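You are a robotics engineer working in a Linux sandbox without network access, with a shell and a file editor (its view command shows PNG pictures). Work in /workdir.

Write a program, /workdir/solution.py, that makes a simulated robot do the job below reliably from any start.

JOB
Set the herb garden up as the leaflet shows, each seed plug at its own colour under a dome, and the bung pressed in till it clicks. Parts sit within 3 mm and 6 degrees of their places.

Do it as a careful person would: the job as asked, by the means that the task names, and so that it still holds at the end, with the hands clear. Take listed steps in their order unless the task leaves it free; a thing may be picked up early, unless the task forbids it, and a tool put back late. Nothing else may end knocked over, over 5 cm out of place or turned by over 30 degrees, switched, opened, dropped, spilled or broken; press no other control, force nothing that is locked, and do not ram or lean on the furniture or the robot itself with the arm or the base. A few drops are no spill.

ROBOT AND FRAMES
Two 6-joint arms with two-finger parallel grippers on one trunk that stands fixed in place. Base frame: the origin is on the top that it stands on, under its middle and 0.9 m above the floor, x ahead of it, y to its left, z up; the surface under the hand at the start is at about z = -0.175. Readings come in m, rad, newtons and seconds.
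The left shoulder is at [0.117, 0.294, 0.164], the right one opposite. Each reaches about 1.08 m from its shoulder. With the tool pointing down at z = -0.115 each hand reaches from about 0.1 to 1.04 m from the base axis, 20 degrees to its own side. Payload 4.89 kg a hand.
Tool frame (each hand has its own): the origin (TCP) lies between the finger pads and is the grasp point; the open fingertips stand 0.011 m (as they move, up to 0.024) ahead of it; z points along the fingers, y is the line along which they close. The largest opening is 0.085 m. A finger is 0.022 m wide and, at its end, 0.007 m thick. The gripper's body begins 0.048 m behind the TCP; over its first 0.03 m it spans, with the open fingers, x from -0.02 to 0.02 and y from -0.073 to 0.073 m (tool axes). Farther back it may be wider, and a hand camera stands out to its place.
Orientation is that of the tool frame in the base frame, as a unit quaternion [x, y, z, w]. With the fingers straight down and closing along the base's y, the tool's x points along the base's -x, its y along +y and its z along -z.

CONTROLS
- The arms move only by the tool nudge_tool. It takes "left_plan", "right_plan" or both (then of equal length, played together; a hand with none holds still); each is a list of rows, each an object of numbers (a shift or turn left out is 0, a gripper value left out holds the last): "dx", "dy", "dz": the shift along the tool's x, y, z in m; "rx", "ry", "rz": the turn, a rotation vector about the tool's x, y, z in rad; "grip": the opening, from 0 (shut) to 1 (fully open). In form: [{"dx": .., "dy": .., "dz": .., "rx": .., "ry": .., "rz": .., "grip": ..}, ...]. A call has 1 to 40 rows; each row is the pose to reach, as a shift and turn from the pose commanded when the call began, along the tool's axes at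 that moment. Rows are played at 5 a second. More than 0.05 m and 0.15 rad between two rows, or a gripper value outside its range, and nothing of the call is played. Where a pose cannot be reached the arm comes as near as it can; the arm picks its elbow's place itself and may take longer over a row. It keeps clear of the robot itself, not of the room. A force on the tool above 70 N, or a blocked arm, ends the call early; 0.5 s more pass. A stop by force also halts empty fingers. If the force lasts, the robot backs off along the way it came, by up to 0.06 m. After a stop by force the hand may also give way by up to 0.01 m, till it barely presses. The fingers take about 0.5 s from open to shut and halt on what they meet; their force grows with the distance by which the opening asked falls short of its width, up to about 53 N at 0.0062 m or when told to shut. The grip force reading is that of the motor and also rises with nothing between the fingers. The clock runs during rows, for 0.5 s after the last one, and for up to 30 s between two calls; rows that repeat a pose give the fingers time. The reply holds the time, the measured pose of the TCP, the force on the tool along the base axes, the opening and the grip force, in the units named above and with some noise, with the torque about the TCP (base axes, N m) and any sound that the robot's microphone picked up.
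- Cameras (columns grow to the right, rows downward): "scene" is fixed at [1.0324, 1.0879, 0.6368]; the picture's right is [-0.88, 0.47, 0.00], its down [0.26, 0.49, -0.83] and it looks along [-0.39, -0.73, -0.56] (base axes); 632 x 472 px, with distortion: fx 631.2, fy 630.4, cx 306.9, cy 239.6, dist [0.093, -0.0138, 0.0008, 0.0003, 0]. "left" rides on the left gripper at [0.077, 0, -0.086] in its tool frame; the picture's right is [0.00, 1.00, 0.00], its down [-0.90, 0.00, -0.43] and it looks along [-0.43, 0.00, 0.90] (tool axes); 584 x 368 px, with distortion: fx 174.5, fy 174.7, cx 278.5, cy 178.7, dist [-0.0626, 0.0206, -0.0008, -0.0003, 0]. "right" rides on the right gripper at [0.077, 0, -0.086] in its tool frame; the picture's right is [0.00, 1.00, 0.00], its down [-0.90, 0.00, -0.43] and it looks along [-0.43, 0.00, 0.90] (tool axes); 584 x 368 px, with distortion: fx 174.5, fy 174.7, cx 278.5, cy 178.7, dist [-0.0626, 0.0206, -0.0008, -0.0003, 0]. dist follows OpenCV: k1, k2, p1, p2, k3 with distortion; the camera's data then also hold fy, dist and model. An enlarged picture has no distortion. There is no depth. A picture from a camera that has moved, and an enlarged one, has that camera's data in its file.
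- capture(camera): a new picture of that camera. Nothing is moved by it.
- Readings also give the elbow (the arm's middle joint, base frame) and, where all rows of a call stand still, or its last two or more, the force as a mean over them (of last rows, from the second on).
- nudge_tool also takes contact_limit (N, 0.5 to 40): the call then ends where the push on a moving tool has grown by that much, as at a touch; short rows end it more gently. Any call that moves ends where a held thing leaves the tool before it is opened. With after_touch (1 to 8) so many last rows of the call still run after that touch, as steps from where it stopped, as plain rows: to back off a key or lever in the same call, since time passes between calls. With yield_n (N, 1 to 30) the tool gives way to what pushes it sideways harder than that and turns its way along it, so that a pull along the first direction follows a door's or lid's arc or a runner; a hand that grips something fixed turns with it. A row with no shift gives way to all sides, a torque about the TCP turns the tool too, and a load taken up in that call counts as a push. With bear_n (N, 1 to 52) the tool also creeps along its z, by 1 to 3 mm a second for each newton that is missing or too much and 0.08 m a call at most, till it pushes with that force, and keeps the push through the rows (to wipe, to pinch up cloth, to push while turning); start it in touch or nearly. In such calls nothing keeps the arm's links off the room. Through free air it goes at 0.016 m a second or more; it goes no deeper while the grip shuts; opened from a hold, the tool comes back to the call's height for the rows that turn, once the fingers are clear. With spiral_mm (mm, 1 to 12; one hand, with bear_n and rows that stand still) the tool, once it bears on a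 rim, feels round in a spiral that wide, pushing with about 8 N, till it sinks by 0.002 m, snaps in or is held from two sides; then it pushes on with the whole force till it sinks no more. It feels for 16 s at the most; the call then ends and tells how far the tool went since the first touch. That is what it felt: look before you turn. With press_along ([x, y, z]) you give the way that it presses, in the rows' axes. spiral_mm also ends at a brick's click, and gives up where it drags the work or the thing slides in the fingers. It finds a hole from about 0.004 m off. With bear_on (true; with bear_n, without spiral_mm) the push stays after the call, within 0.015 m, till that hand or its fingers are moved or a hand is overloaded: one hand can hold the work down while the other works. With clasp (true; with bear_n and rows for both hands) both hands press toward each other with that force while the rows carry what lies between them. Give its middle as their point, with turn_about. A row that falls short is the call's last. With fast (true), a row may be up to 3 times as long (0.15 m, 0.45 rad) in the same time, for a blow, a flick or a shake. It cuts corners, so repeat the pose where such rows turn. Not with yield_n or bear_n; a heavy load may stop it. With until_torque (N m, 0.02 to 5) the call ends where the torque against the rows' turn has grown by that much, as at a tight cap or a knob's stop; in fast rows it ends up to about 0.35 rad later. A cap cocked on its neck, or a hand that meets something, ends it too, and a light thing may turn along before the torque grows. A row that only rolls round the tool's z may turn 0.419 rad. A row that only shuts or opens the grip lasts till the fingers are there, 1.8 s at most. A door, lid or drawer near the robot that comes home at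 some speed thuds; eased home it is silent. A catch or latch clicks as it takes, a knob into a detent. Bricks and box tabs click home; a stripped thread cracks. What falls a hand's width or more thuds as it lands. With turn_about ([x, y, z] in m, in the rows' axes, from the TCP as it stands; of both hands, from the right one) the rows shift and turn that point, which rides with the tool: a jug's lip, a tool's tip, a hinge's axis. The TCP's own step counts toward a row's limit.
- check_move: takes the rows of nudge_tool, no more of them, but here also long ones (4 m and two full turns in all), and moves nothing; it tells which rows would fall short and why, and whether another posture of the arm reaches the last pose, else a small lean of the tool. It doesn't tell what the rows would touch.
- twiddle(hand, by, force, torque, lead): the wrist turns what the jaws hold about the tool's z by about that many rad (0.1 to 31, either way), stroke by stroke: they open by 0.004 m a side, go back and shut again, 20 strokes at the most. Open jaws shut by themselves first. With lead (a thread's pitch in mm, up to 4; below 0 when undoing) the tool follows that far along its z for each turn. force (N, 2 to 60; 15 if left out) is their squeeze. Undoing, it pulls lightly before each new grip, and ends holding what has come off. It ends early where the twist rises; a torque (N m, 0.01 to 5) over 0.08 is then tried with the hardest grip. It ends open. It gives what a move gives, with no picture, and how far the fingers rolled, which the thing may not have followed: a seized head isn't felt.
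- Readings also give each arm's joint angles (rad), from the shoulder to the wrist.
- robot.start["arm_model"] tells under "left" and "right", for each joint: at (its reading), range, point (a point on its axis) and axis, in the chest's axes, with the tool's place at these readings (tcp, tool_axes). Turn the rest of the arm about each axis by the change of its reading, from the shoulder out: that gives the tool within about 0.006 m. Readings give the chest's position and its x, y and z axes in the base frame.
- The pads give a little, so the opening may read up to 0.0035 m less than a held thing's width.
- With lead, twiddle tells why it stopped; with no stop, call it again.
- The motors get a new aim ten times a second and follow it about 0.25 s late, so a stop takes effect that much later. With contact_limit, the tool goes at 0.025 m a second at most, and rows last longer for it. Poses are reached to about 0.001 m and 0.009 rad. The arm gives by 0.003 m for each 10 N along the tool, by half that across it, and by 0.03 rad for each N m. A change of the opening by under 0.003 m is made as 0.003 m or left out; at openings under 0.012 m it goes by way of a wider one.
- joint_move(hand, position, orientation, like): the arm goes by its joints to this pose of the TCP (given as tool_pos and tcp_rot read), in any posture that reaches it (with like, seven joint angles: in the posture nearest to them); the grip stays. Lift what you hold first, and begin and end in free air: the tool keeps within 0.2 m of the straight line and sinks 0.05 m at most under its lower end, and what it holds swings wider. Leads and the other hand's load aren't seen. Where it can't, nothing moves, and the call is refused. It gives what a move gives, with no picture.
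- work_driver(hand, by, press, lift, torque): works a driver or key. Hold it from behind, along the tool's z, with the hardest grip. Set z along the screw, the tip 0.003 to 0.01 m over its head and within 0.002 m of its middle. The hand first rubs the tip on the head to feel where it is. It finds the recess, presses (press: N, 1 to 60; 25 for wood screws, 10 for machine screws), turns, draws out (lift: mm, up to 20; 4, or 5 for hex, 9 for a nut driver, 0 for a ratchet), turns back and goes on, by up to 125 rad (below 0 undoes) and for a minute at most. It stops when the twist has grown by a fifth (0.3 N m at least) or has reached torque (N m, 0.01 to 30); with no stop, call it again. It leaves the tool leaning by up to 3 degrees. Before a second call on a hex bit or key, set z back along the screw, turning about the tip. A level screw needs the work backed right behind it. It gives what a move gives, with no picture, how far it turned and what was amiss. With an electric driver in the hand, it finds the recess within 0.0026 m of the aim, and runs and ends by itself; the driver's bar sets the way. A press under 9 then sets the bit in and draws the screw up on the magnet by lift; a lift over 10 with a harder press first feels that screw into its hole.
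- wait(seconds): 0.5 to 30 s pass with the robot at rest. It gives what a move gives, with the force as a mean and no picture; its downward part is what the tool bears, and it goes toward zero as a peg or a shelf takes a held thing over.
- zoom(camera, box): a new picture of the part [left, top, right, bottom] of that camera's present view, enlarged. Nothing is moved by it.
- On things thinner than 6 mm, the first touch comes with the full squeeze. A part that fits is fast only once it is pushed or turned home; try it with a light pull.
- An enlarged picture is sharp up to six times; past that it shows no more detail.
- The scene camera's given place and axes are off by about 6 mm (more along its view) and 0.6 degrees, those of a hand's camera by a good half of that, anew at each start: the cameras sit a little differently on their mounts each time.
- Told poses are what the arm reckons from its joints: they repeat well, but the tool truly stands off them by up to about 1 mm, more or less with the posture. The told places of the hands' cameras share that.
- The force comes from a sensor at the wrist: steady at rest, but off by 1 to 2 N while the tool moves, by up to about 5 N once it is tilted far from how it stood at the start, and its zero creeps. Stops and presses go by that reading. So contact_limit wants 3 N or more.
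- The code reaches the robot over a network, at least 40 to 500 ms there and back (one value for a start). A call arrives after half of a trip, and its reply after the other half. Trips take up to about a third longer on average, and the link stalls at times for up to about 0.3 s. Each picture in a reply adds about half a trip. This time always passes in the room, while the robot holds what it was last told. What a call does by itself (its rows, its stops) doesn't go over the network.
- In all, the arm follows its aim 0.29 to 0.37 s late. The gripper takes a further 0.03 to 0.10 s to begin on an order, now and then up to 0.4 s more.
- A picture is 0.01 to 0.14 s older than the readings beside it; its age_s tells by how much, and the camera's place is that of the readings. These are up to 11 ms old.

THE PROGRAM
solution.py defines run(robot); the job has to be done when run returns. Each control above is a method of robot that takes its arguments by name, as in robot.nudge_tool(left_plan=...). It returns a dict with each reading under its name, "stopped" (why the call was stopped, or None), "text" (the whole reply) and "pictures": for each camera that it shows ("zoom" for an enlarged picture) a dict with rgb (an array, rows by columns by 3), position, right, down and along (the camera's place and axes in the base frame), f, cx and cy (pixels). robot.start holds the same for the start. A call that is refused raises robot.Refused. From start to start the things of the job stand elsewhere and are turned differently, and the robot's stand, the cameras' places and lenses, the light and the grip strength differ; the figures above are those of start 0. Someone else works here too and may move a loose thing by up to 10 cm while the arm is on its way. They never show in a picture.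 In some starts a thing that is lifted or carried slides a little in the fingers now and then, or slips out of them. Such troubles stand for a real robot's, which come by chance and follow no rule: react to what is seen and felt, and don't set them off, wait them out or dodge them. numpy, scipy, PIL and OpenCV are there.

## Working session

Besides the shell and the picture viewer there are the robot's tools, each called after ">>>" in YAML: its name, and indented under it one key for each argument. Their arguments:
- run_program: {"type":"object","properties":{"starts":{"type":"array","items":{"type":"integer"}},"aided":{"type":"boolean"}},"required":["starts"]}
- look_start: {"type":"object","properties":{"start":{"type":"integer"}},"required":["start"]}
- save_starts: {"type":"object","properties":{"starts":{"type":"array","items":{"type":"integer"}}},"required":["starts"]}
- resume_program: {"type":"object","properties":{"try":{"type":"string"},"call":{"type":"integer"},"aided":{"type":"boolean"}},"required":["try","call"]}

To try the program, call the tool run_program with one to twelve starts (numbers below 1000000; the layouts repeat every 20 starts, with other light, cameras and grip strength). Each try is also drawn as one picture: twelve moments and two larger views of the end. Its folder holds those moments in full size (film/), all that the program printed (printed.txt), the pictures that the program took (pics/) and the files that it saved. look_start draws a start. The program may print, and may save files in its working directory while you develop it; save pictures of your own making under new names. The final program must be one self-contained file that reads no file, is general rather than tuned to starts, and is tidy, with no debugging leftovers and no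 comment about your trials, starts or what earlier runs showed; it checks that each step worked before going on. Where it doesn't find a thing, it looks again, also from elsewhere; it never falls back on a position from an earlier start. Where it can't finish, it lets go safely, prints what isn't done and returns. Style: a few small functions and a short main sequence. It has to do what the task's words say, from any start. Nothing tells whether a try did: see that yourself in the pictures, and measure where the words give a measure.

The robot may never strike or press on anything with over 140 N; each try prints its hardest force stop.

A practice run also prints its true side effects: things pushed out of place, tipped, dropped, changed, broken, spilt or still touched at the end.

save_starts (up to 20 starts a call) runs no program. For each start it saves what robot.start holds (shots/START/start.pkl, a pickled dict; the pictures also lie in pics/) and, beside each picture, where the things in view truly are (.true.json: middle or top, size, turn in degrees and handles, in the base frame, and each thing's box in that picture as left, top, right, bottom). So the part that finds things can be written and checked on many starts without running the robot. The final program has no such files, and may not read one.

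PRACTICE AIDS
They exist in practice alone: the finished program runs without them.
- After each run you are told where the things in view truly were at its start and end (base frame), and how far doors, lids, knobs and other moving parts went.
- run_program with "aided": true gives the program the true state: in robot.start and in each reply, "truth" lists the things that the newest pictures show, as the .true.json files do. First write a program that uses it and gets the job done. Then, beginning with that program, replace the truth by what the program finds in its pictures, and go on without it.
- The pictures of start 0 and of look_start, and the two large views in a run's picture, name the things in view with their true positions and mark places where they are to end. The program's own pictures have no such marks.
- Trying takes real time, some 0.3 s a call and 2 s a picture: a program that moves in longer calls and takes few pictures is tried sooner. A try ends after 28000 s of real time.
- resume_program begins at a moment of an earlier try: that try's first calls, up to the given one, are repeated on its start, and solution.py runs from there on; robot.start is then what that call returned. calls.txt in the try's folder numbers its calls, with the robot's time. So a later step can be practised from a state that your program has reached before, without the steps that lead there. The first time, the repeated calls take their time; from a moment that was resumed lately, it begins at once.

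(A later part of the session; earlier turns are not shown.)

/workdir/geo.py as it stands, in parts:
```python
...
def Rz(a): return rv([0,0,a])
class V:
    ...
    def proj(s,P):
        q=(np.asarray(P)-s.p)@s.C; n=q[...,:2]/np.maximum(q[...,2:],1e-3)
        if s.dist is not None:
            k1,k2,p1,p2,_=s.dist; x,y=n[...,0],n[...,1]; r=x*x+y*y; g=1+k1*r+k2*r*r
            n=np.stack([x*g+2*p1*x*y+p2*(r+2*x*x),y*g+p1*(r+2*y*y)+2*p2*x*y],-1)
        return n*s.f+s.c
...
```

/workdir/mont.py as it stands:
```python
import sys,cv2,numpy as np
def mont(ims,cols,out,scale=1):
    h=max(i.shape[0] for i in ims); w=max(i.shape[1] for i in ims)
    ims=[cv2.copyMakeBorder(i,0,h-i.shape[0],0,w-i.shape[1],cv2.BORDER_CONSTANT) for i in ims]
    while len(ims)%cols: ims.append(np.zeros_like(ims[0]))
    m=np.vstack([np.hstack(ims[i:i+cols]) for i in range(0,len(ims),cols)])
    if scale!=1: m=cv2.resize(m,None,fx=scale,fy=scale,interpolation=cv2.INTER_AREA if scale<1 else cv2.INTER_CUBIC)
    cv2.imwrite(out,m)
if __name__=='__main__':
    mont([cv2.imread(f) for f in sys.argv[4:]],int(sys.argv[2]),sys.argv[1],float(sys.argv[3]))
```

View /workdir/v/a.png

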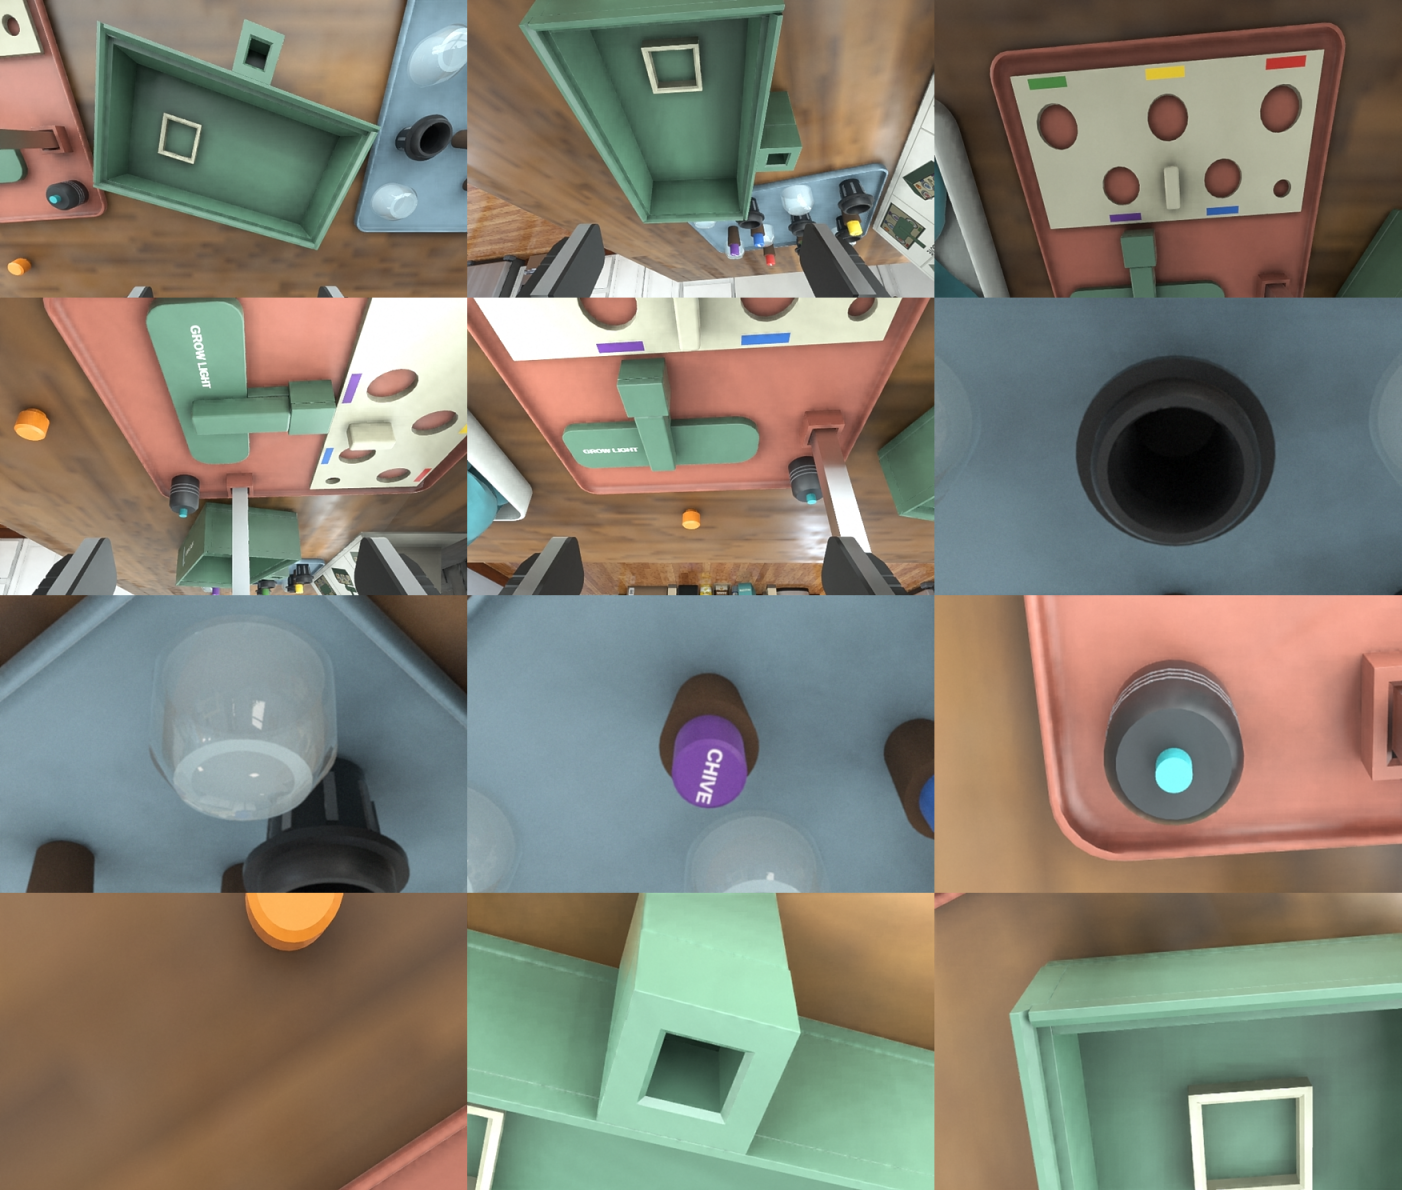

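```bash
cd /workdir && cat > c1.py <<'EOF'
from geo import *
import json, collections
S=collections.defaultdict(list)
def hsv(c): return cv2.cvtColor(np.float32([[c]])/255,cv2.COLOR_RGB2HSV)[0,0]
for i in range(20):
    d=pickle.load(open(f'shots/{i}/start.pkl','rb'))
    print(i,d['left_tool_pos'],d['right_tool_pos'],end=' | ' if i%2==0 else '\n')
    for h in('left','right'):
        v=V(d['pictures'][h]); T=json.load(open(f'shots/{i}/pics/000_{h}.true.json'))['things']
        med=np.median(v.rgb[:200].max(2))
        for t in T:
            n=t['name']; c=np.array(t['centre']); top=t['foot_top_z'][1]; R=Rz(np.radians(t['yaw']))
            P={'herb garden tank':[[.03,-.017,.004-.07]],'planting deck':[[.046,.024,-.02]],'little water pump':[[0,0,0]]}.get(n,[[0,0,-.003]])
            for p in P:
                u=v.proj(np.r_[c[:2],top]+R@p)
                if 20<u[0]<560 and 8<u[1]<195:
                    x,y=int(round(u[0])),int(round(u[1])); patch=v.rgb[y-3:y+4,x-3:x+4].reshape(-1,3).astype(float)
                    H=np.array([hsv(k) for k in patch])
                    if 'plug' in n or 'pump' in n:
                        k=np.argsort(-(patch.max(1)-patch.min(1)))[:(8 if 'plug' in n else 3)]; col=np.median(patch[k],0)
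                    else: col=np.median(patch,0)
                    q=hsv(col); S[n].append([q[0] if 'thyme' not in n else (q[0]+180)%360-180,q[1],q[2],q[2]*255/med])
for n,a in S.items():
    a=np.array(a); print(n,len(a)); print(np.percentile(a,[0,10,50,90,100],axis=0).T.round(2).tolist())
print({k:(v if k!='rgb' else 0) for k,v in d['pictures']['left'].items()})
EOF
python3 c1.py
```

```text
0 [0.4739, 0.4611, 0.1197] [0.6216, -0.0543, 0.1202] | 1 [0.545, 0.433, 0.164] [0.6277, -0.1975, 0.1488]
2 [0.5877, 0.5128, 0.1559] [0.5955, -0.0461, 0.1737] | 3 [0.49, 0.5115, 0.1608] [0.6461, -0.0971, 0.1265]
4 [0.5294, 0.4202, 0.1441] [0.5614, -0.0142, 0.1205] | 5 [0.6398, 0.4641, 0.1667] [0.5549, -0.0782, 0.1315]
6 [0.5119, 0.5591, 0.1827] [0.558, -0.0641, 0.1205] | 7 [0.5666, 0.411, 0.1623] [0.5556, -0.0754, 0.1207]
8 [0.6303, 0.4748, 0.1208] [0.5435, -0.1392, 0.1733] | 9 [0.5632, 0.5398, 0.12] [0.6154, -0.043, 0.1323]
10 [0.4793, 0.3756, 0.1703] [0.5554, -0.0776, 0.1199] | 11 [0.468, 0.0801, 0.3431] [0.5757, -0.3256, 0.311]
12 [0.5894, 0.4412, 0.1198] [0.5562, -0.0738, 0.1195] | 13 [0.48, 0.4259, 0.1252] [0.6868, -0.1079, 0.1695]
14 [0.5326, 0.3001, 0.1839] [0.6479, -0.1582, 0.1202] | 15 [0.5908, 0.3776, 0.12] [0.6688, -0.1279, 0.1597]
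16 [0.5326, 0.4067, 0.1204] [0.5595, -0.0393, 0.1583] | 17 [0.3514, 0.4373, 0.1544] [0.5606, 0.009, 0.1513]
18 [0.5256, 0.3541, 0.1199] [0.6584, -0.1628, 0.12] | 19 [0.6247, 0.4996, 0.1414] [0.5565, -0.0722, 0.1866]
herb garden tank 37
[[114.29, 127.86, 140.77, 149.97, 168.0], [0.21, 0.22, 0.25, 0.29, 0.33], [0.24, 0.35, 0.49, 0.59, 0.65], [0.52, 0.75, 1.01, 1.11, 1.2]]
black net cup 163
[[0.0, 0.0, 180.0, 240.0, 300.0], [0.0, 0.0, 0.11, 0.25, 0.5], [0.01, 0.02, 0.05, 0.11, 0.28], [0.03, 0.04, 0.1, 0.22, 0.47]]
basil seed plug 32
[[102.58, 104.49, 110.35, 116.09, 128.47], [0.3, 0.34, 0.4, 0.47, 0.49], [0.51, 0.55, 0.63, 0.71, 0.82], [1.1, 1.15, 1.34, 1.41, 1.45]]
clear sprouting dome 137
[[100.0, 170.46, 192.73, 202.99, 207.5], [0.0, 0.08, 0.14, 0.2, 0.31], [0.54, 0.6, 0.73, 0.87, 1.0], [1.15, 1.32, 1.51, 1.72, 1.83]]
dill seed plug 29
[[46.65, 47.12, 50.72, 54.91, 57.78], [0.53, 0.57, 0.64, 0.71, 0.76], [0.73, 0.84, 0.92, 0.99, 1.0], [1.23, 1.67, 1.91, 2.19, 2.39]]
little water pump 24
[[12.0, 68.12, 183.02, 187.9, 190.46], [0.29, 0.37, 0.42, 0.48, 0.51], [0.46, 0.5, 0.69, 0.85, 0.95], [0.98, 1.13, 1.42, 1.61, 1.74]]
planting deck 14
[[41.33, 45.19, 51.72, 68.84, 161.05], [0.08, 0.11, 0.14, 0.19, 0.2], [0.67, 0.74, 0.89, 0.95, 0.98], [1.63, 1.67, 1.85, 2.02, 2.09]]
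mint seed plug 37
[[208.7, 213.94, 216.11, 217.99, 219.29], [0.21, 0.45, 0.54, 0.62, 0.67], [0.56, 0.59, 0.72, 0.88, 0.91], [1.2, 1.35, 1.5, 1.67, 1.79]]
chive seed plug 17
[[23.72, 263.79, 269.34, 278.21, 278.45], [0.33, 0.38, 0.46, 0.51, 0.53], [0.44, 0.5, 0.62, 0.74, 0.77], [0.91, 1.08, 1.26, 1.4, 1.43]]
thyme seed plug 1
[[3.09, 3.09, 3.09, 3.09, 3.09], [0.7, 0.7, 0.7, 0.7, 0.7], [0.98, 0.98, 0.98, 0.98, 0.98], [1.65, 1.65, 1.65, 1.65, 1.65]]
{'position': array([0.5472, 0.499 , 0.2276]), 'right': array([ 1.7e-03,  1.0e+00, -4.0e-04]), 'down': array([ 0.9032, -0.0015,  0.4293]), 'along': array([ 0.4293, -0.001 , -0.9032]), 'f': 174.5, 'cx': 278.5, 'cy': 178.7, 'fy': 174.7, 'dist': array([-0.0626,  0.0206, -0.0008, -0.0003,  0.    ]), 'model': 'radial', 'age_s': 0.034, 'rgb': 0}
```

```bash
cd /workdir && cat m3.py m4.py | head -90; python3 - <<'EOF'
import pickle
d=pickle.load(open('/workdir/shots/0/start.pkl','rb'))
print([k for k in d]); print(d['arm_model']['left'] if 'arm_model' in d else None)
EOF
cat runs/005_start1/calls.txt | tail -5; ls -la --time-style=full-iso runs/005_start1 | head; nproc
```

```text
from geo import *
L=pickle.load(open('runs/004_start1/log.pkl','rb')); L5=pickle.load(open('runs/005_start1/log.pkl','rb'))
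x=pickle.load(open('cal1.pkl','rb')); cal=np.array([x['c%d'%i] for i in range(6)])
# cradle, marks, handle, lamp, post
tv=[V(l['pic'],cal) for l in L if l['tag']=='tank']+[V(l['pic'],cal) for l in L5 if l['tag'] in('socket','rim')]
def run(vs,geo,g0,p,R,widths,out=None,idx=None):
    def model(g):
        E=put(geo(type('G',(),g)),p,R); return cal,[E]*len(vs)
    g,r=fit(vs,model,g0,widths); print({k:round(float(v)*1000,2) for k,v in g.items()},np.median(abs(r)).round(2))
    return [draw(v,E) for v,E in zip(vs,model(g)[1])]
Tp,TR=[x['tx'],x['ty'],x['tz']],Rz(x['ta']); Dp,DR=[x['dx'],x['dy'],x['dz']],Rz(x['da'])
a=run(tv,lambda G:np.vstack([rect(G.cx,G.cy,G.cz,G.co,G.co),rect(G.cx,G.cy,G.cz,G.ci,G.ci)]),dict(cx=-.06,cy=0,cz=.022,co=.021,ci=.0168),Tp,TR,[4,3,2,2])
b=run(tv,lambda G:np.vstack([rect(0,G.sy,G.z,G.h,G.h)]),dict(sy=.083,z=.068,h=.0075),Tp,TR,[4,3,2,2])
dv=[V(l['pic'],cal) for l in L if l['tag'] in('deck','lamp')]
H=[(-.092,1),(0,1),(.092,1),(-.046,-1),(.046,-1)]
c=run(dv,lambda G:np.vstack([rect(h,s*G.my+G.o,0,G.mw,G.mh,4) for h,s in H]),dict(my=.054,o=0,mw=.015,mh=.0035),Dp,DR,[2,2,2])
d=run(dv,lambda G:rect(0,G.y,G.z,G.hx,G.hy,6),dict(y=-.03,z=.02,hx=.006,hy=.017),Dp,DR,[5,4,3,2])
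mont([a[3],a[11],b[8],d[1],d[3],d[5]],3,'v/a.png')
ims=[]
v=dv[6]
for z in (0.002,0.026): ims.append(plane(v,np.array(Dp)+[0,0,z],DR[:,0],DR[:,1],(-0.14,0.14),(-0.2,-0.05),0.0003))
ims.append(plane(dv[5],np.array(Dp)+DR@[-0.05,0,-0.0055],DR[:,1],np.array([0,0,1.]),(-0.22,0.06),(-0.01,0.1),0.0003))
ims.append(plane(dv[7],np.array(Dp)+DR@[0,-0.132,-0.0055],DR[:,0],np.array([0,0,1.]),(-0.1,0.18),(-0.01,0.16),0.0003))
mont(ims,2,'v/b.png')
from geo import *
L=pickle.load(open('runs/004_start1/log.pkl','rb')); L5=pickle.load(open('runs/005_start1/log.pkl','rb'))
x=pickle.load(open('cal1.pkl','rb')); cal=np.array([x['c%d'%i] for i in range(6)])
Dp,DR=np.array([x['dx'],x['dy'],-0.171]),Rz(x['da'])
def run(vs,geo,g0,widths,cal=cal,fixed={}):
    g=g0
    for w in widths:
        G=type('G',(),{**fixed,**g}); oks=[geo(G,v)[1] for v in vs]
        n0=[len(o) for o in oks]
        def model(g):
            G=type('G',(),{**fixed,**g}); c=cal if cal is not None else np.array([getattr(G,'c%d'%i) for i in range(6)])
            for v in vs: v.set(c)
            return c,[geo(G,v)[0][o] for v,o in zip(vs,oks)]
        g,r=fit(vs,model,g,[w])
    print({k:round(float(v)*1000,2) for k,v in g.items()},np.median(abs(r)).round(2))
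    return g,[draw(v,E) for v,E in zip(vs,model(g)[1])]
def al(E): return E,np.ones(len(E),bool)
def rrect(cx,cy,z,hx,hy,r):
    E=[seg((-hx+r,s*hy,z),(hx-r,s*hy,z),20) for s in(-1,1)]+[seg((s*hx,-.003,z),(s*hx,.003,z),5) for s in(-1,1)]
    c=ring(0,0,z,r,32); c[:,0]+=np.sign(c[:,0].round(9))*(hx-r); c[:,1]+=np.sign(c[:,1].round(9))*(hy-r)
    E=np.vstack(E+[c]); E[:,0]+=cx; E[:,1]+=cy; return E
if __name__=='__main__':
  lv=[V(l['pic'],cal) for l in L if l['tag'] in('lamp','deck')]
  g,a=run(lv,lambda G,v:al(put(np.vstack([rrect(G.x,G.y,G.z,G.hx,G.hy,G.r),rect(G.x,G.sy,G.sz,G.s,G.s,8),rect(G.x,G.ay,G.az,G.ax,G.al,10)]),Dp,DR)),dict(x=-.035,y=-.155,z=.009,hx=.085,hy=.027,r=.022,sy=-.085,sz=.028,s=.0145,ay=-.133,az=.028,ax=.011,al=.034),[5,4,3,2])
  def post(G,v):
    return al(put(np.vstack([rect(G.x,G.y,G.z,G.h,G.h,8),rect(G.x,G.y,G.hz,G.hh,G.hh,6)]+[seg((G.x+s*G.h,G.y+t*G.h,.03),(G.x+s*G.h,G.y+t*G.h,G.z),10) for s in(-1,1) for t in(-1,1)]),Dp,DR))
  g,b=run(lv[4:],post,dict(x=.1,y=-.14,z=.14,h=.008,hz=.016,hh=.014),[14,10,6,4,3,2])
  mont([a[4],a[5],a[6],b[1],b[2],b[4]],3,'v/a.png')
  def rnd(G,v,prof):
    p=np.array([G.x,G.y,G.z]); E,ok=lathe(prof,v.p-p); return put(E,p,np.eye(3)),ok
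  pv=[V(l['pic'],cal) for l in L5 if l['tag']=='pump']
  g,c=run(pv,lambda G,v:rnd(G,v,[(G.r,0),(G.r,G.z1),(G.r2,G.z2),(G.rn,G.z2),(G.rn,G.z3)]),dict(x=.615,y=-.258,r=.016,z1=.031,r2=.0125,z2=.035,rn=.004,z3=.043),[10,6,4,3,2],fixed=dict(z=-.171))
  bv=[V(l['pic'],cal) for l in L5 if l['tag']=='bung']
  P=bv[2].hit([131,92],-0.153); print(P)
  g,d=run(bv,lambda G,v:rnd(G,v,[(G.rs,0),(G.rs,G.z0),(G.r,G.z0),(G.r,G.z1),(G.r2,G.z2)]),dict(x=P[0],y=P[1],rs=.0075,z0=.007,r=.011,z1=.02,r2=.009,z2=.022),[20,10,6,4,3,2],fixed=dict(z=-.175))
  mont([c[0],c[2],c[4],d[0],d[2],d[3]],3,'v/b.png')
['stopped', 'text', 't', 'left_tool_pos', 'left_tcp_rot', 'left_wrist_force', 'left_wrist_torque', 'left_opening', 'left_grip_force', 'left_joint angles', 'left_elbow', 'right_tool_pos', 'right_tcp_rot', 'right_wrist_force', 'right_wrist_torque', 'right_opening', 'right_grip_force', 'right_joint angles', 'right_elbow', 'chest position', 'chest axes', 'pictures', 'arm_model']
{'at': [-0.42708, -0.06109, 0.0, 2.24798, 2.18602, 1.57097, -0.42743], 'range': [[-2.96706, 2.96706], [-1.65806, 1.95477], [0.0, 0.0], [0.03491, 2.86234], [-1.15192, 4.76475], [-2.96706, 2.96706], [-3.05433, 3.05433]], 'point': [[0.06, 0.42, 0.0], [0.1172, 0.2944, 0.0], [0.1172, 0.2944, 0.0], [0.0393, 0.4029, 0.4242], [0.3305, 0.5354, 0.1977], [0.3831, 0.4198, 0.1977], [0.474, 0.4612, 0.0976]], 'axis': [[0.0, 0.0, -1.0], [-0.4142, 0.9102, 0.0], [0.0, 0.0, 0.0], [-0.4142, 0.9102, 0.0], [0.4142, -0.9102, 0.0], [0.9102, 0.4142, -0.0008], [0.0008, 0.0002, 1.0]], 'slides': [False, False, False, False, False, False, False], 'tcp': [0.4739, 0.4612, -0.0444], 'tool_axes': [[-1.0, 0.0005, 0.0008], [0.0005, 1.0, -0.0002], [-0.0008, -0.0002, -1.0]]}
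57 86.2 s zoom
58 90.2 s nudge_tool
59 90.5 s zoom
60 95.4 s nudge_tool
61 95.7 s zoom
total 20100
drwxr-xr-x 4 agent agent     4096 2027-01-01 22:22:22.519004929 +0000 .
drwxr-xr-x 7 agent agent     4096 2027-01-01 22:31:48.959028820 +0000 ..
-rw-r--r-- 1 agent agent     1095 1970-01-01 00:00:00.000000000 +0000 calls.txt
drwxr-xr-x 2 agent agent     4096 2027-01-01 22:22:22.511004928 +0000 film
-rw-r--r-- 1 agent agent  1634379 1970-01-01 00:00:00.000000000 +0000 film.png
-rw-r--r-- 1 agent agent 18909948 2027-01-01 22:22:15.339004626 +0000 log.pkl
drwxr-xr-x 2 agent agent     4096 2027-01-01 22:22:15.324735779 +0000 pics
-rw-r--r-- 1 agent agent     4729 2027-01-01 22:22:14.553137747 +0000 printed.txt
-rw-r--r-- 1 agent agent     3948 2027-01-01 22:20:35.130231484 +0000 solution.py
2
```

```bash
mkdir -p /workdir/src && cd /workdir/src && cat > a_kit.py <<'EOF'
"""Sets up the herb garden: pump, deck, net cups, seed plugs, domes, bung, post and lamp.

Every part is found by fitting its outline to pictures of the hand cameras. It is measured
again in the fingers, eased into its place by touch and then checked by sight.
Lengths are in metres, except in the tables of shapes, which are in millimetres.
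"""
from dataclasses import dataclass, field
from itertools import permutations, product

import cv2
import numpy as np
from scipy.spatial.transform import Rotation

MM = 0.001
PI = np.pi


class Stuck(Exception):
    """The job cannot go on."""


# ---------------------------------------------------------------- frames

def frame(place=(0, 0, 0), turn=(0, 0, 0)):
    """The 4x4 frame with this origin and this rotation vector."""
    result = np.eye(4)
    result[:3, :3] = cv2.Rodrigues(np.array(turn, float))[0]
    result[:3, 3] = place
    return result


def spin(yaw):
    return frame(turn=(0, 0, yaw))


def raised(pose, height):
    return frame((0, 0, height)) @ pose


def carry(pose, points):
    return np.asarray(points) @ pose[:3, :3].T + pose[:3, 3]


def turn_of(pose):
    return Rotation.from_matrix(pose[:3, :3]).as_rotvec()


def gap(pose, other):
    return np.linalg.norm(pose[:3, 3] - other[:3, 3])


def wrap(angle):
    return (angle + PI) % (2 * PI) - PI


inverse = np.linalg.inv


# ---------------------------------------------------------------- the kit

# hue, its tolerance (degrees), least and most saturation, least and most brightness
COLOURS = {
    'sage': (142, 28, .13, .5, .15, 1), 'cream': (55, 45, .03, .3, .5, 1),
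    'black': (0, 360, 0, .6, 0, .2), 'dark': (0, 360, 0, .8, 0, .55),
    'teal': (184, 16, .25, 1, .4, 1), 'orange': (30, 11, .55, 1, .62, 1),
    'green': (112, 20, .28, 1, .35, 1), 'yellow': (52, 12, .42, 1, .55, 1),
    'red': (2, 12, .58, 1, .45, 1), 'purple': (272, 24, .28, 1, .3, 1),
    'blue': (219, 11, .45, 1, .4, 1), 'pale': (0, 360, 0, .3, .42, 1),
    'any': (0, 360, 0, 1, 0, 1),
}
SEEDS = ('green', 'yellow', 'red', 'purple', 'blue')


def block(colour, width, depth, z0, z1, x=0, y=0, corner=0, wall=0):
    """An upright prism: a rectangle grown by a radius that may change from z0 to z1."""
    return [x, y, width / 2 - corner, depth / 2 - corner, corner, corner, z0, z1, wall], colour


def cone(colour, r0, r1, z0, z1, x=0, y=0, wall=0):
    return [x, y, 0, 0, r0, r1, z0, z1, wall], colour


def outline(x, y, half_x, half_y, radius, z):
    """Points with tangents round a rounded rectangle."""
    rows = []
    for k, (out, half) in enumerate([(half_x, half_y), (half_y, half_x)] * 2):
        normal, along = np.exp(.5j * PI * k), np.exp(.5j * PI * (k + 1))
        count = int(np.clip(half / (5 * MM), 4, 14))
        for s in np.linspace(-half, half, count + 2)[1:-1] if half else ():
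            rows.append((normal * (out + radius) + along * s, along))
        count = 4 if half_x or radius < 6 * MM else 8
        for a in np.exp(.5j * PI * (np.arange(count) + .5) / count) if radius > 0 else ():
            rows.append((normal * (out + radius * a) + along * half, along * a))
    return np.array([[x + p.real, y + p.imag, z, t.real, t.imag, 0] for p, t in rows])


def line(start, end):
    start, end = np.array(start), np.array(end)
    length = np.linalg.norm(end - start)
    steps = np.linspace(0, 1, int(np.clip(length / (3 * MM), 3, 16)) + 2)[1:-1, None]
    return np.hstack([start + steps * (end - start), 0 * steps + (end - start) / length])


class Shape:
    """A part as a list of prisms. Flat ones are marks and holes."""

    def __init__(self, *pieces, mark, turns=0, lean=0):
        self.prisms = np.array([piece[0] for piece in pieces], float) * MM
        self.colours = [list(COLOURS).index(piece[1]) for piece in pieces]
        self.solids = self.prisms[self.prisms[:, 7] > self.prisms[:, 6]]
        self.mark_colour, self.mark_size, self.mark = mark[0], mark[1] * MM, np.array(mark[2]) * MM
        self.turns = turns      # ways round in which it looks the same; 0 for a round part
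        self.stance = frame(turn=(lean, 0, 0))
        self.rims = np.vstack([self.tinted(rim, k) for k, p in enumerate(self.prisms) for rim in self.edges_of(*p)])
        self.rims = self.rims[np.unique(self.rims[:, :3].round(5), axis=0, return_index=True)[1]]
        self.radius = np.hypot(*self.rims[:, :2].T).max()

    @staticmethod
    def edges_of(x, y, half_x, half_y, r0, r1, z0, z1, wall):
        yield outline(x, y, half_x, half_y, r0, z0)
        yield outline(x, y, half_x, half_y, r1, z1)
        if wall:
            yield outline(x, y, max(half_x - wall, 0), max(half_y - wall, 0), max(r1 - wall, 0), z1)
        for a, b in product((x - half_x, x + half_x), (y - half_y, y + half_y)) if z1 > z0 and not r0 else ():
            yield line((a, b, z0), (a, b, z1))

    def tinted(self, edge, prism):
        return np.c_[edge, np.full(len(edge), self.colours[prism])]

    def edges(self, eye):
        """Rows of point, tangent and colour: the rims, and the flanks of round pieces as the eye sees them."""
        rows = [self.rims]
        for k, (x, y, half_x, _, r0, r1, z0, z1, _) in enumerate(self.prisms):
            if half_x or z1 - z0 < 5 * MM:
                continue
            sight = complex(eye[0] - x, eye[1] - y)
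            cosine = (r0 + (r1 - r0) * (eye[2] - z0) / (z1 - z0)) / max(abs(sight), 1e-6)
            for side in (-1, 1) if abs(cosine) < 1 else ():
                u = sight / abs(sight) * np.exp(1j * side * np.arccos(cosine))
                rows.append(self.tinted(line((x + r0 * u.real, y + r0 * u.imag, z0),
                                             (x + r1 * u.real, y + r1 * u.imag, z1)), k))
        return np.vstack(rows)

    def distance(self, points):
        """From each point to the solid; below zero inside it."""
        x, y, half_x, half_y, r0, r1, z0, z1, wall = self.solids.T
        px, py, pz = (points[..., k, None] for k in range(3))
        dx, dy = abs(px - x) - half_x, abs(py - y) - half_y
        side = np.hypot(np.maximum(dx, 0), np.maximum(dy, 0)) + np.minimum(np.maximum(dx, dy), 0)
        side -= r0 + (r1 - r0) * np.clip((pz - z0) / (z1 - z0), 0, 1)
        side = np.where(wall > 0, abs(side + wall / 2) - wall / 2, side)
        end = np.maximum(z0 - pz, pz - z1)
        return (np.hypot(np.maximum(side, 0), np.maximum(end, 0)) + np.minimum(np.maximum(side, end), 0)).min(-1)


HOLES = [(-92, 24), (0, 24), (92, 24), (-46, -26), (46, -26)]
MARKS = [(x, 54 * np.sign(y)) for x, y in HOLES]
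BUNG_HOLE, CRADLE, SOCKET = (100, -38), (-60, 0), (0, 83)

# mark: the colour, size and place of a patch by which the part is first spotted
SHAPES = {
    'tank': Shape(block('sage', 252, 132, 0, 70, wall=3), block('sage', 34, 34, 0, 70, *SOCKET, wall=7.15),
                  block('cream', 42.4, 42.4, 4, 21, *CRADLE, wall=4.5), mark=('sage', 150, (0, 0, 45)), turns=1),
    'deck': Shape(block('cream', 240, 120, 0, 6), block('cream', 12, 34, 6, 26, 0, -28.5),
                  cone('cream', 7.7, 7.7, 6, 6, *BUNG_HOLE), *[cone('cream', 16.5, 16.5, 6, 6, *h) for h in HOLES],
                  *[block('any', 30, 7, 6, 6, *m) for m in MARKS], mark=('pale', 150, (0, 0, 6)), turns=1),
    'lamp': Shape(block('sage', 30, 30, 0, 26), block('sage', 22, 68, 9, 26, 0, -49),
                  block('sage', 170, 55, 0, 9, 0, -71, corner=20), mark=('sage', 70, (0, -66, 9)), turns=1),
    'post': Shape(block('any', 16, 16, 0, 143), block('pale', 12.5, 12.5, 145, 145),
                  mark=('pale', 15, (0, 0, 145)), turns=4),
    'leaflet': Shape(block('pale', 420, 297, -3, 0, 0, 148.5), mark=('pale', 250, (0, 148, 0)), turns=1, lean=1.17),
    'pump': Shape(cone('dark', 16, 16, 0, 32), cone('dark', 16, 13, 32, 36), cone('teal', 4, 4, 36, 43),
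                  mark=('teal', 9, (0, 0, 41))),
    'cup': Shape(cone('dark', 12.5, 15.5, 0, 29.5), cone('dark', 22, 22, 29.5, 32),
                 cone('dark', 17.8, 17.8, 32, 40.5), cone('dark', 17.8, 16, 40.5, 42, wall=2.2),
                 mark=('black', 36, (0, 0, 38))),
    'dome': Shape(cone('pale', 22.5, 22.5, 0, 21), cone('pale', 22.5, 16, 21, 34), cone('pale', 12, 12, 34, 34),
                  mark=('pale', 36, (0, 0, 28))),
    'bung': Shape(cone('orange', 7.3, 7.3, 0, 7), cone('orange', 11, 11, 7, 19.5), cone('orange', 11, 9, 19.5, 22),
                  mark=('orange', 22, (0, 0, 19))),
    **{seed: Shape(cone('dark', 9.5, 12.4, 0, 36.5), cone(seed, 8.6, 8.6, 36.5, 54), mark=(seed, 18, (0, 0, 49)))
       for seed in SEEDS},
}


@dataclass(eq=False)
class Thing:
    kind: str
    pose: np.ndarray
    score: float = 0

    @property
    def shape(self):
        return SHAPES[self.kind]

    def points(self):
        return carry(self.pose, self.shape.rims[:, :3])

    def distance(self, points):
        return self.shape.distance(carry(inverse(self.pose), points))

EOF
cat > b_sight.py <<'EOF'

# ---------------------------------------------------------------- sight

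def finger_reach(opening):
    """How far the fingertips stand ahead of the TCP."""
    return np.interp(opening / MM, (0, 13, 26, 43, 60, 85), (24.1, 24.6, 23.9, 22.4, 19.3, 11.1)) * MM


class View:
    """A picture of a hand camera. The correction to its told frame is shared by all its pictures."""

    def __init__(self, picture, tool, opening, correction):
        self.told = np.eye(4)
        self.told[:3] = np.transpose([picture[key] for key in ('right', 'down', 'along', 'position')])
        self.correction = correction
        self.focus = np.array([picture['f'], picture.get('fy', picture['f'])])
        self.centre = np.array([picture['cx'], picture['cy']])
        self.bend = picture.get('dist', np.zeros(5))
        rgb = np.asarray(picture['rgb'], np.float32) / 255
        self.size = np.array(rgb.shape[1::-1])
        self.image = cv2.GaussianBlur(np.sqrt(rgb) * 255, (0, 0), .8)
        self.hsv = cv2.cvtColor(cv2.GaussianBlur(rgb, (0, 0), .8), cv2.COLOR_RGB2HSV)
        self.clear = self.past_fingers(inverse(tool) @ self.told, opening)
        hue, saturation, value = self.hsv.transpose(2, 0, 1)
        self.masks = np.dstack([(abs((hue - h + 180) % 360 - 180) <= spread) & (s0 <= saturation) & (saturation <= s1)
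                                & (v0 <= value) & (value <= v1 + .01) for h, spread, s0, s1, v0, v1 in COLOURS.values()])
        self.near = cv2.dilate(self.masks.astype(np.uint8), np.ones((5, 5), np.uint8))
        slope = cv2.Sobel(self.image, -1, 1, 0, scale=1 / 8) + 1j * cv2.Sobel(self.image, -1, 0, 1, scale=1 / 8)
        real, imag, power = (cv2.GaussianBlur(part.sum(2), (0, 0), 1) for part in
                             ((slope ** 2).real, (slope ** 2).imag, abs(slope) ** 2))
        self.grain = (real + 1j * imag) / (power + 6 * np.percentile(power, 25) + 2)

    def past_fingers(self, mount, opening):
        """The pixels whose line of sight passes the gripper."""
        u, v = np.meshgrid(*map(np.arange, self.size))
        rays = np.dstack([(np.dstack([u, v]) - self.centre) / self.focus, np.ones(u.shape)]) @ mount[:3, :3].T
        length = (mount[0, 3] - 15 * MM) / np.maximum(-rays[..., 0], 1e-6)
        y, z = 1.4 * length * rays[..., 1], mount[2, 3] + length * rays[..., 2]
        return (z > finger_reach(opening) + 3 * MM) | ((abs(y) < opening / 2) & (z > -30 * MM))

    @property
    def pose(self):
        return self.told @ frame(self.correction[:3], self.correction[3:])

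    def project(self, points):
        local = carry(inverse(self.pose), points)
        flat = local[..., :2] / np.maximum(local[..., 2:], MM)
        if self.bend[0]:
            k1, k2, p1, p2, _ = self.bend
            square = (flat ** 2).sum(-1, keepdims=True)
            flat = flat * (1 + k1 * square + k2 * square ** 2 + 2 * (flat @ (p2, p1))[..., None]) + square * (p2, p1)
        return flat * self.focus + self.centre

    def read(self, pixels, *layer):
        """The index of these pixels and whether each shows the room."""
        inside = np.clip(pixels, 2, self.size - 3)
        u, v = np.moveaxis(np.rint(inside).astype(int), -1, 0)
        return (v, u), self.clear[v, u] & (inside == pixels).all(-1)

    def sample(self, layers, points):
        index, seen = self.read(self.project(points))
        return layers[index], seen

    def pixel(self, point):
        """The size of a pixel at this point."""
        return max(carry(inverse(self.pose), point)[2], .05) / self.focus[0]

    def edges(self, thing, others=()):
        """Points, normals in the picture and colours of the edges that face the camera."""
        eye = self.pose[:3, 3]
        rows = thing.shape.edges(carry(inverse(thing.pose), eye))
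        points = carry(thing.pose, rows[:, :3])
        sight = (eye - points) / np.linalg.norm(eye - points, axis=1, keepdims=True)
        rays = points[:, None] + sight[:, None] * np.geomspace(MM, .14, 30)[:, None]
        free = np.all([other.distance(rays).min(1) > -.15 * MM for other in (thing, *others)], axis=0)
        along = self.project(carry(thing.pose, rows[:, :3] + 1e-4 * rows[:, 3:6])) - self.project(points)
        return points[free], np.exp(1j * np.arctan2(along[:, 0], -along[:, 1]))[free], rows[free, 6].astype(int)

    def support(self, thing, shifts=np.zeros((1, 3)), others=()):
        """For each shift of the thing: the summed evidence for its edges, and the share of them in view."""
        points, normals, colours = self.edges(thing, others)
        index, seen = self.read(self.project(points + shifts[:, None]))
        evidence = (self.grain[index] / normals ** 2).real * self.near[(*index, colours)] * seen
        return np.array([evidence.sum(1), seen.sum(1)]) / max(len(points), 1)

    def match(self, thing, width, others):
        """Pairs the thing's edge points with the strongest edge of the picture within this width."""
        points, normals, _ = self.edges(thing, others)
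        pixels = self.project(points)
        seen = self.read(pixels)[1]
        points, pixels, normals = points[seen], pixels[seen], normals[seen]
        width = np.clip(width / self.pixel(thing.pose[:3, 3]), 1.5, 25)
        steps = np.arange(-np.ceil(width) - 1, np.ceil(width) + 1.1, .5)
        probes = (pixels @ (1, 1j))[:, None] + normals[:, None] * (steps[:, None] + (-1.5j, 0, 1.5j)).ravel()
        if not len(points):
            return points, pixels, pixels, np.zeros(0)
        profile = cv2.remap(self.image, np.float32(probes.real), np.float32(probes.imag), cv2.INTER_LINEAR,
                            borderMode=cv2.BORDER_REPLICATE).reshape(len(points), -1, 3, 3).mean(2)
        slope, steps = np.linalg.norm(profile[:, 2:] - profile[:, :-2], axis=2), steps[1:-1]
        best = np.clip(np.argmax(slope * np.exp(-.7 * (steps / width) ** 2), axis=1), 1, len(steps) - 2)
        before, peak, after = (slope[np.arange(len(points)), best + k] for k in (-1, 0, 1))
        offset = steps[best] + .5 * np.clip(.5 * (before - after) / np.minimum(before - 2 * peak + after, -1e-6), -1, 1)
        normals = np.c_[normals.real, normals.imag]
        weights = peak ** 2 / (peak ** 2 + 25) * (peak >= np.maximum(before, after))
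        return carry(inverse(thing.pose), points), pixels + offset[:, None] * normals, normals, weights


def judge(thing, views, shifts=np.zeros((1, 3)), others=()):
    """How well the pictures show the thing, from 0 to 1, for each shift."""
    evidence, seen = sum(view.support(thing, shifts, others) for view in views)
    return evidence / (seen + .25)


def fit(thing, views, widths, freedom, axes=np.eye(4), others=(), camera=None):
    """Moves the thing onto its edges. Freedom is the likely error of its shift and turn along the axes.
    A camera's correction, if given, is fitted along with it."""
    first, pivot = thing.pose, axes.copy()
    pivot[:3, 3] = first[:3, 3] if axes[:3, 3].max() == 0 else axes[:3, 3]
    scale = np.r_[freedom, [] if camera is None else [4 * MM] * 3 + [.008] * 3]
    state = np.zeros(len(scale))

    def misfit(state):
        change = state * scale
        thing.pose = pivot @ frame(change[:3], change[3:6]) @ inverse(pivot) @ first
        if camera is not None:
            camera[:] = change[6:]
        return np.concatenate([((view.project(carry(thing.pose, points)) - pixels) * normals).sum(1)
                               for view, (points, pixels, normals, _) in zip(views, pairs)])

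    for width in widths:
        pairs = [view.match(thing, width * MM, others) for view in views]
        strength = np.concatenate([pair[3] for pair in pairs])
        slack = np.concatenate([np.full(len(pair[3]), max(.6, .25 * width * MM / view.pixel(first[:3, 3])))
                                for view, pair in zip(views, pairs)])
        slopes = np.transpose([misfit(state + step) - misfit(state) for step in 1e-3 * np.eye(len(state))]) / 1e-3
        for _ in range(5):
            error = misfit(state)
            weighted = slopes.T * strength / (slack ** 2 + error ** 2) / 4
            state = state - np.linalg.solve(weighted @ slopes + np.eye(len(state)), weighted @ error + state)
        misfit(state)
    thing.score = judge(thing, views, others=others)[0]
    return thing


def ground(centre, reach, step, height):
    """A square grid of points at one height."""
    x, y = np.meshgrid(*[np.arange(c - reach, c + reach + step / 2, step) for c in centre[:2]])
    return np.dstack([x, y, np.full(x.shape, height)])


def table_height(views, guess):
    """The height at which the pictures agree best."""
    def agreement(height):
        grid = ground(np.mean([view.pose[:3, 3] for view in views], axis=0), .55, 5 * MM, height)
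        total = count = 0
        for view in views:
            colour, seen = view.sample(cv2.GaussianBlur(view.image, (0, 0), 1), grid)
            detail = colour - cv2.GaussianBlur(colour, (0, 0), 2)
            total = total + detail / (np.linalg.norm(detail, axis=2, keepdims=True) + 2) * seen[..., None]
            count = count + (np.linalg.norm(detail, axis=2) / (np.linalg.norm(detail, axis=2) + 2) * seen) ** 2
        return ((total ** 2).sum() - count.sum()) / count.sum()
    return max(guess + np.arange(-.2, .2, 5 * MM), key=agreement)


def spots(kind, views, level, count):
    """Places where the kind's mark may be."""
    shape = SHAPES[kind]
    eyes = np.array([view.pose[:3, 3] for view in views])
    reach = min(1.5 * (eyes[:, 2].max() - level) + np.ptp(eyes[:, :2], axis=0).max() / 2, .8)
    grid = ground(eyes.mean(0), reach, shape.mark_size / 6, level + carry(shape.stance, shape.mark)[2])
    total = weight = 0
    for view in views:
        mask = view.masks[..., list(COLOURS).index(shape.mark_colour)]
        likeness = view.hsv[..., 2] * (1 - view.hsv[..., 1]) if shape.mark_colour == 'pale' else np.float32(mask)
        blur = max(.5, shape.mark_size / 12 * view.focus[0] / (view.pose[2, 3] - level))
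        value, seen = view.sample(cv2.GaussianBlur(likeness, (0, 0), blur), grid)
        inner, outer = (cv2.GaussianBlur(np.dstack([value * seen, seen + 1e-6]), (0, 0), s) for s in (1.6, 3.6))
        total = total + (inner[..., 0] / inner[..., 1] - outer[..., 0] / outer[..., 1]) * seen
        weight = weight + seen
    blob = total / (weight + .3)
    peaks = (blob == cv2.dilate(blob, np.ones((5, 5)))) & (blob > .01)
    return grid[peaks][np.argsort(-blob[peaks])[:count]]


STANDING = np.array([20 * MM, 20 * MM, 4 * MM, 0, 0, .2])


def search(kind, views, spot, reach):
    """The best pose of a standing thing whose mark is within reach of the spot."""
    shape = SHAPES[kind]
    views = sorted((view for view in views if view.sample(view.clear, spot)[1]), key=lambda view: view.pixel(spot)
                   * np.linalg.norm(view.pose[:3, 3] - spot))[:4]
    step = max(2 * views[0].pixel(spot), reach / 8)
    shifts = ground((0, 0), reach, step, 0).reshape(-1, 3)
    best = Thing(kind, None, -1)
    for yaw in np.arange(0, 2 * PI / shape.turns, min(step / np.linalg.norm(shape.rims[:, :2] - shape.mark[:2], axis=1).max(), .3)) if shape.turns else [0]:
        pose = frame(spot, (0, 0, yaw)) @ shape.stance @ frame(-shape.mark)
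        scores = judge(Thing(kind, pose), views, shifts)
        if scores.max() > best.score:
            best = Thing(kind, frame(shifts[scores.argmax()]) @ pose, scores.max())
    return fit(best, views, np.array([1.5, 1, .6, .4]) * step / MM, STANDING * (1, 1, 1, 0, 0, shape.turns > 0))


def find(kind, views, level, count):
    """Candidates for standing things of one kind, the likeliest first."""
    reach = max(SHAPES[kind].mark_size / 4, 6 * MM)
    return sorted((search(kind, views, spot, reach) for spot in spots(kind, views, level, count)),
                  key=lambda thing: -thing.score)

EOF
cd /workdir && cat > build.sh <<'EOF'
#!/bin/bash
# build.sh [dev-file...] : sol.py = clean program, solution.py = sol.py + dev hooks
cd /workdir; cat src/[a-e]_*.py > sol.py; cat sol.py "$@" > solution.py
EOF
chmod +x build.sh; cat src/[a-e]_*.py > sol.py
cat > dv.py <<'EOF'
import numpy as np, cv2, pickle, json, time
from sol import *
from mont import mont
def tool_of(d,h):
    T=np.eye(4); T[:3,:3]=Rotation.from_quat(d[h+'_tcp_rot']).as_matrix(); T[:3,3]=d[h+'_tool_pos']; return T
def mkview(pic,tool,op,cal=None):
    v=View(pic,tool,op,np.zeros(6) if cal is None else cal); v.rgb=pic['rgb']; return v
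def draw(v,things,sc=1,others=(),mask=True,lab=True):
    im=np.ascontiguousarray(v.rgb[...,::-1])
    if mask:
        c,_=cv2.findContours(v.clear.astype(np.uint8),cv2.RETR_LIST,cv2.CHAIN_APPROX_NONE); im=cv2.drawContours(im.copy(),c,-1,(255,255,0),1)
    im=cv2.resize(im,None,fx=sc,fy=sc,interpolation=cv2.INTER_CUBIC)
    for t in things:
        P=v.edges(t,[o for o in others if o is not t])[0]; U=v.project(P)
        for u in U:
            if abs(u).max()<3000: cv2.circle(im,(int(((u[0]+.5)*sc-.5)*16),int(((u[1]+.5)*sc-.5)*16)),12,(255,0,255),-1,cv2.LINE_AA,4)
        u=v.project(t.pose[:3,3])*sc
        if lab and abs(u).max()<3000: cv2.putText(im,'%s %.2f'%(t.kind[:4],t.score),(int(u[0])+8,int(u[1])),0,0.4,(0,255,255),1,cv2.LINE_AA)
    return im
NAMES={'herb garden tank':'tank','little water pump':'pump','planting deck':'deck','black net cup':'cup','clear sprouting dome':'dome','basil seed plug':'green','dill seed plug':'yellow','thyme seed plug':'red','chive seed plug':'purple','mint seed plug':'blue'}
def truth_things(T):
    out=[]
    for t in T:
        k=NAMES.get(t['name'])
        if k:
            p=frame([*t['centre'][:2],t['foot_top_z'][0]],(0,0,np.radians(t['yaw'])))
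            if k=='tank': p=p@frame((0,-.017,0))
            out.append(Thing(k,p))
    return out
def yaw_of(p): return np.degrees(np.arctan2(p[1,0],p[0,0]))
EOF
cat > t1.py <<'EOF'
from dv import *
import sys
for i in map(int,sys.argv[1:]):
    d=pickle.load(open(f'shots/{i}/start.pkl','rb'))
    t0=time.time(); vs=[mkview(d['pictures'][h],tool_of(d,h),.085) for h in('left','right')]; t1=time.time()
    TT=truth_things(json.load(open(f'shots/{i}/pics/000_scene.true.json'))['things']); z=TT[0].pose[2,3]
    print(i,'view s',round(t1-t0,2),'table',round(table_height(vs,z+.03),3),z,round(time.time()-t1,2))
    al=[]
    for k in SHAPES:
        t0=time.time(); F=find(k,vs,z+.002,10 if k in('cup','dome','post') else 3)
        def err(f):
            c=[t for t in TT if t.kind==k]
            if not c: return ''
            e=min(gap(t.pose,f.pose) for t in c); return '*' if e<.012 else ''
        print('  ',k,round(time.time()-t0,1),'s',' '.join('%.2f%s'%(f.score,err(f)) for f in F)); al+=F[:5 if k in('cup','dome') else 1]
    mont([draw(v,al,1.6) for v in vs],1,f'v/a{i}.png')
EOF
python3 t1.py 0 11
```

```text
0 view s 0.14 table -0.17 -0.175 1.4
   tank 9.0 s 0.16 0.10 0.09
   deck 8.1 s 0.41 0.38 0.14
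   lamp 1.3 s 0.31 0.16 0.07
   post 0.3 s 0.57 0.39 0.37 0.23 0.20 0.18 0.15 0.14 0.14 0.04
   leaflet 2.0 s 0.49 0.22 0.22
   pump 0.6 s 0.52* 0.07 0.05
   cup 0.4 s 0.71* 0.70* 0.64* 0.61* 0.58* 0.49 0.20 0.09 0.08 0.07
   dome 0.2 s 0.42* 0.35 0.30 0.29 0.22 0.19 0.18 0.10 0.09 0.06
   bung 0.1 s 0.46 0.03 -0.01
   green 0.1 s 0.40*
   yellow 0.1 s 0.59*
   red 0.1 s 0.46 0.13
   purple 0.1 s 0.16
   blue 0.1 s 0.42* 0.12
11 view s 0.11 table 0.02 0.0 1.58
   tank 6.0 s 0.52* 0.17 0.12
   deck 6.9 s 0.40 0.37 0.03
   lamp 1.5 s 0.21 0.18 0.12
   post 0.3 s 0.28 0.19 0.19 0.13 0.09 0.08 0.04 0.02 -0.01 -0.11
   leaflet 2.0 s 0.47 0.15 -0.06
   pump 0.5 s 0.16 0.14 0.08
   cup 0.3 s 0.68* 0.67* 0.59* 0.52* 0.46* 0.39 0.29 0.20 0.20 0.14
   dome 0.2 s 0.37* 0.23 0.19 0.18 0.16 0.15 0.14 0.06 0.04 -0.05
   bung 0.1 s 0.05 0.04 -0.00
   green 0.1 s 0.46* 0.11
   yellow 0.1 s 0.49* 0.06
   red 0.1 s 0.33
   purple 0.1 s 0.08
   blue 0.1 s 0.54 0.05
```

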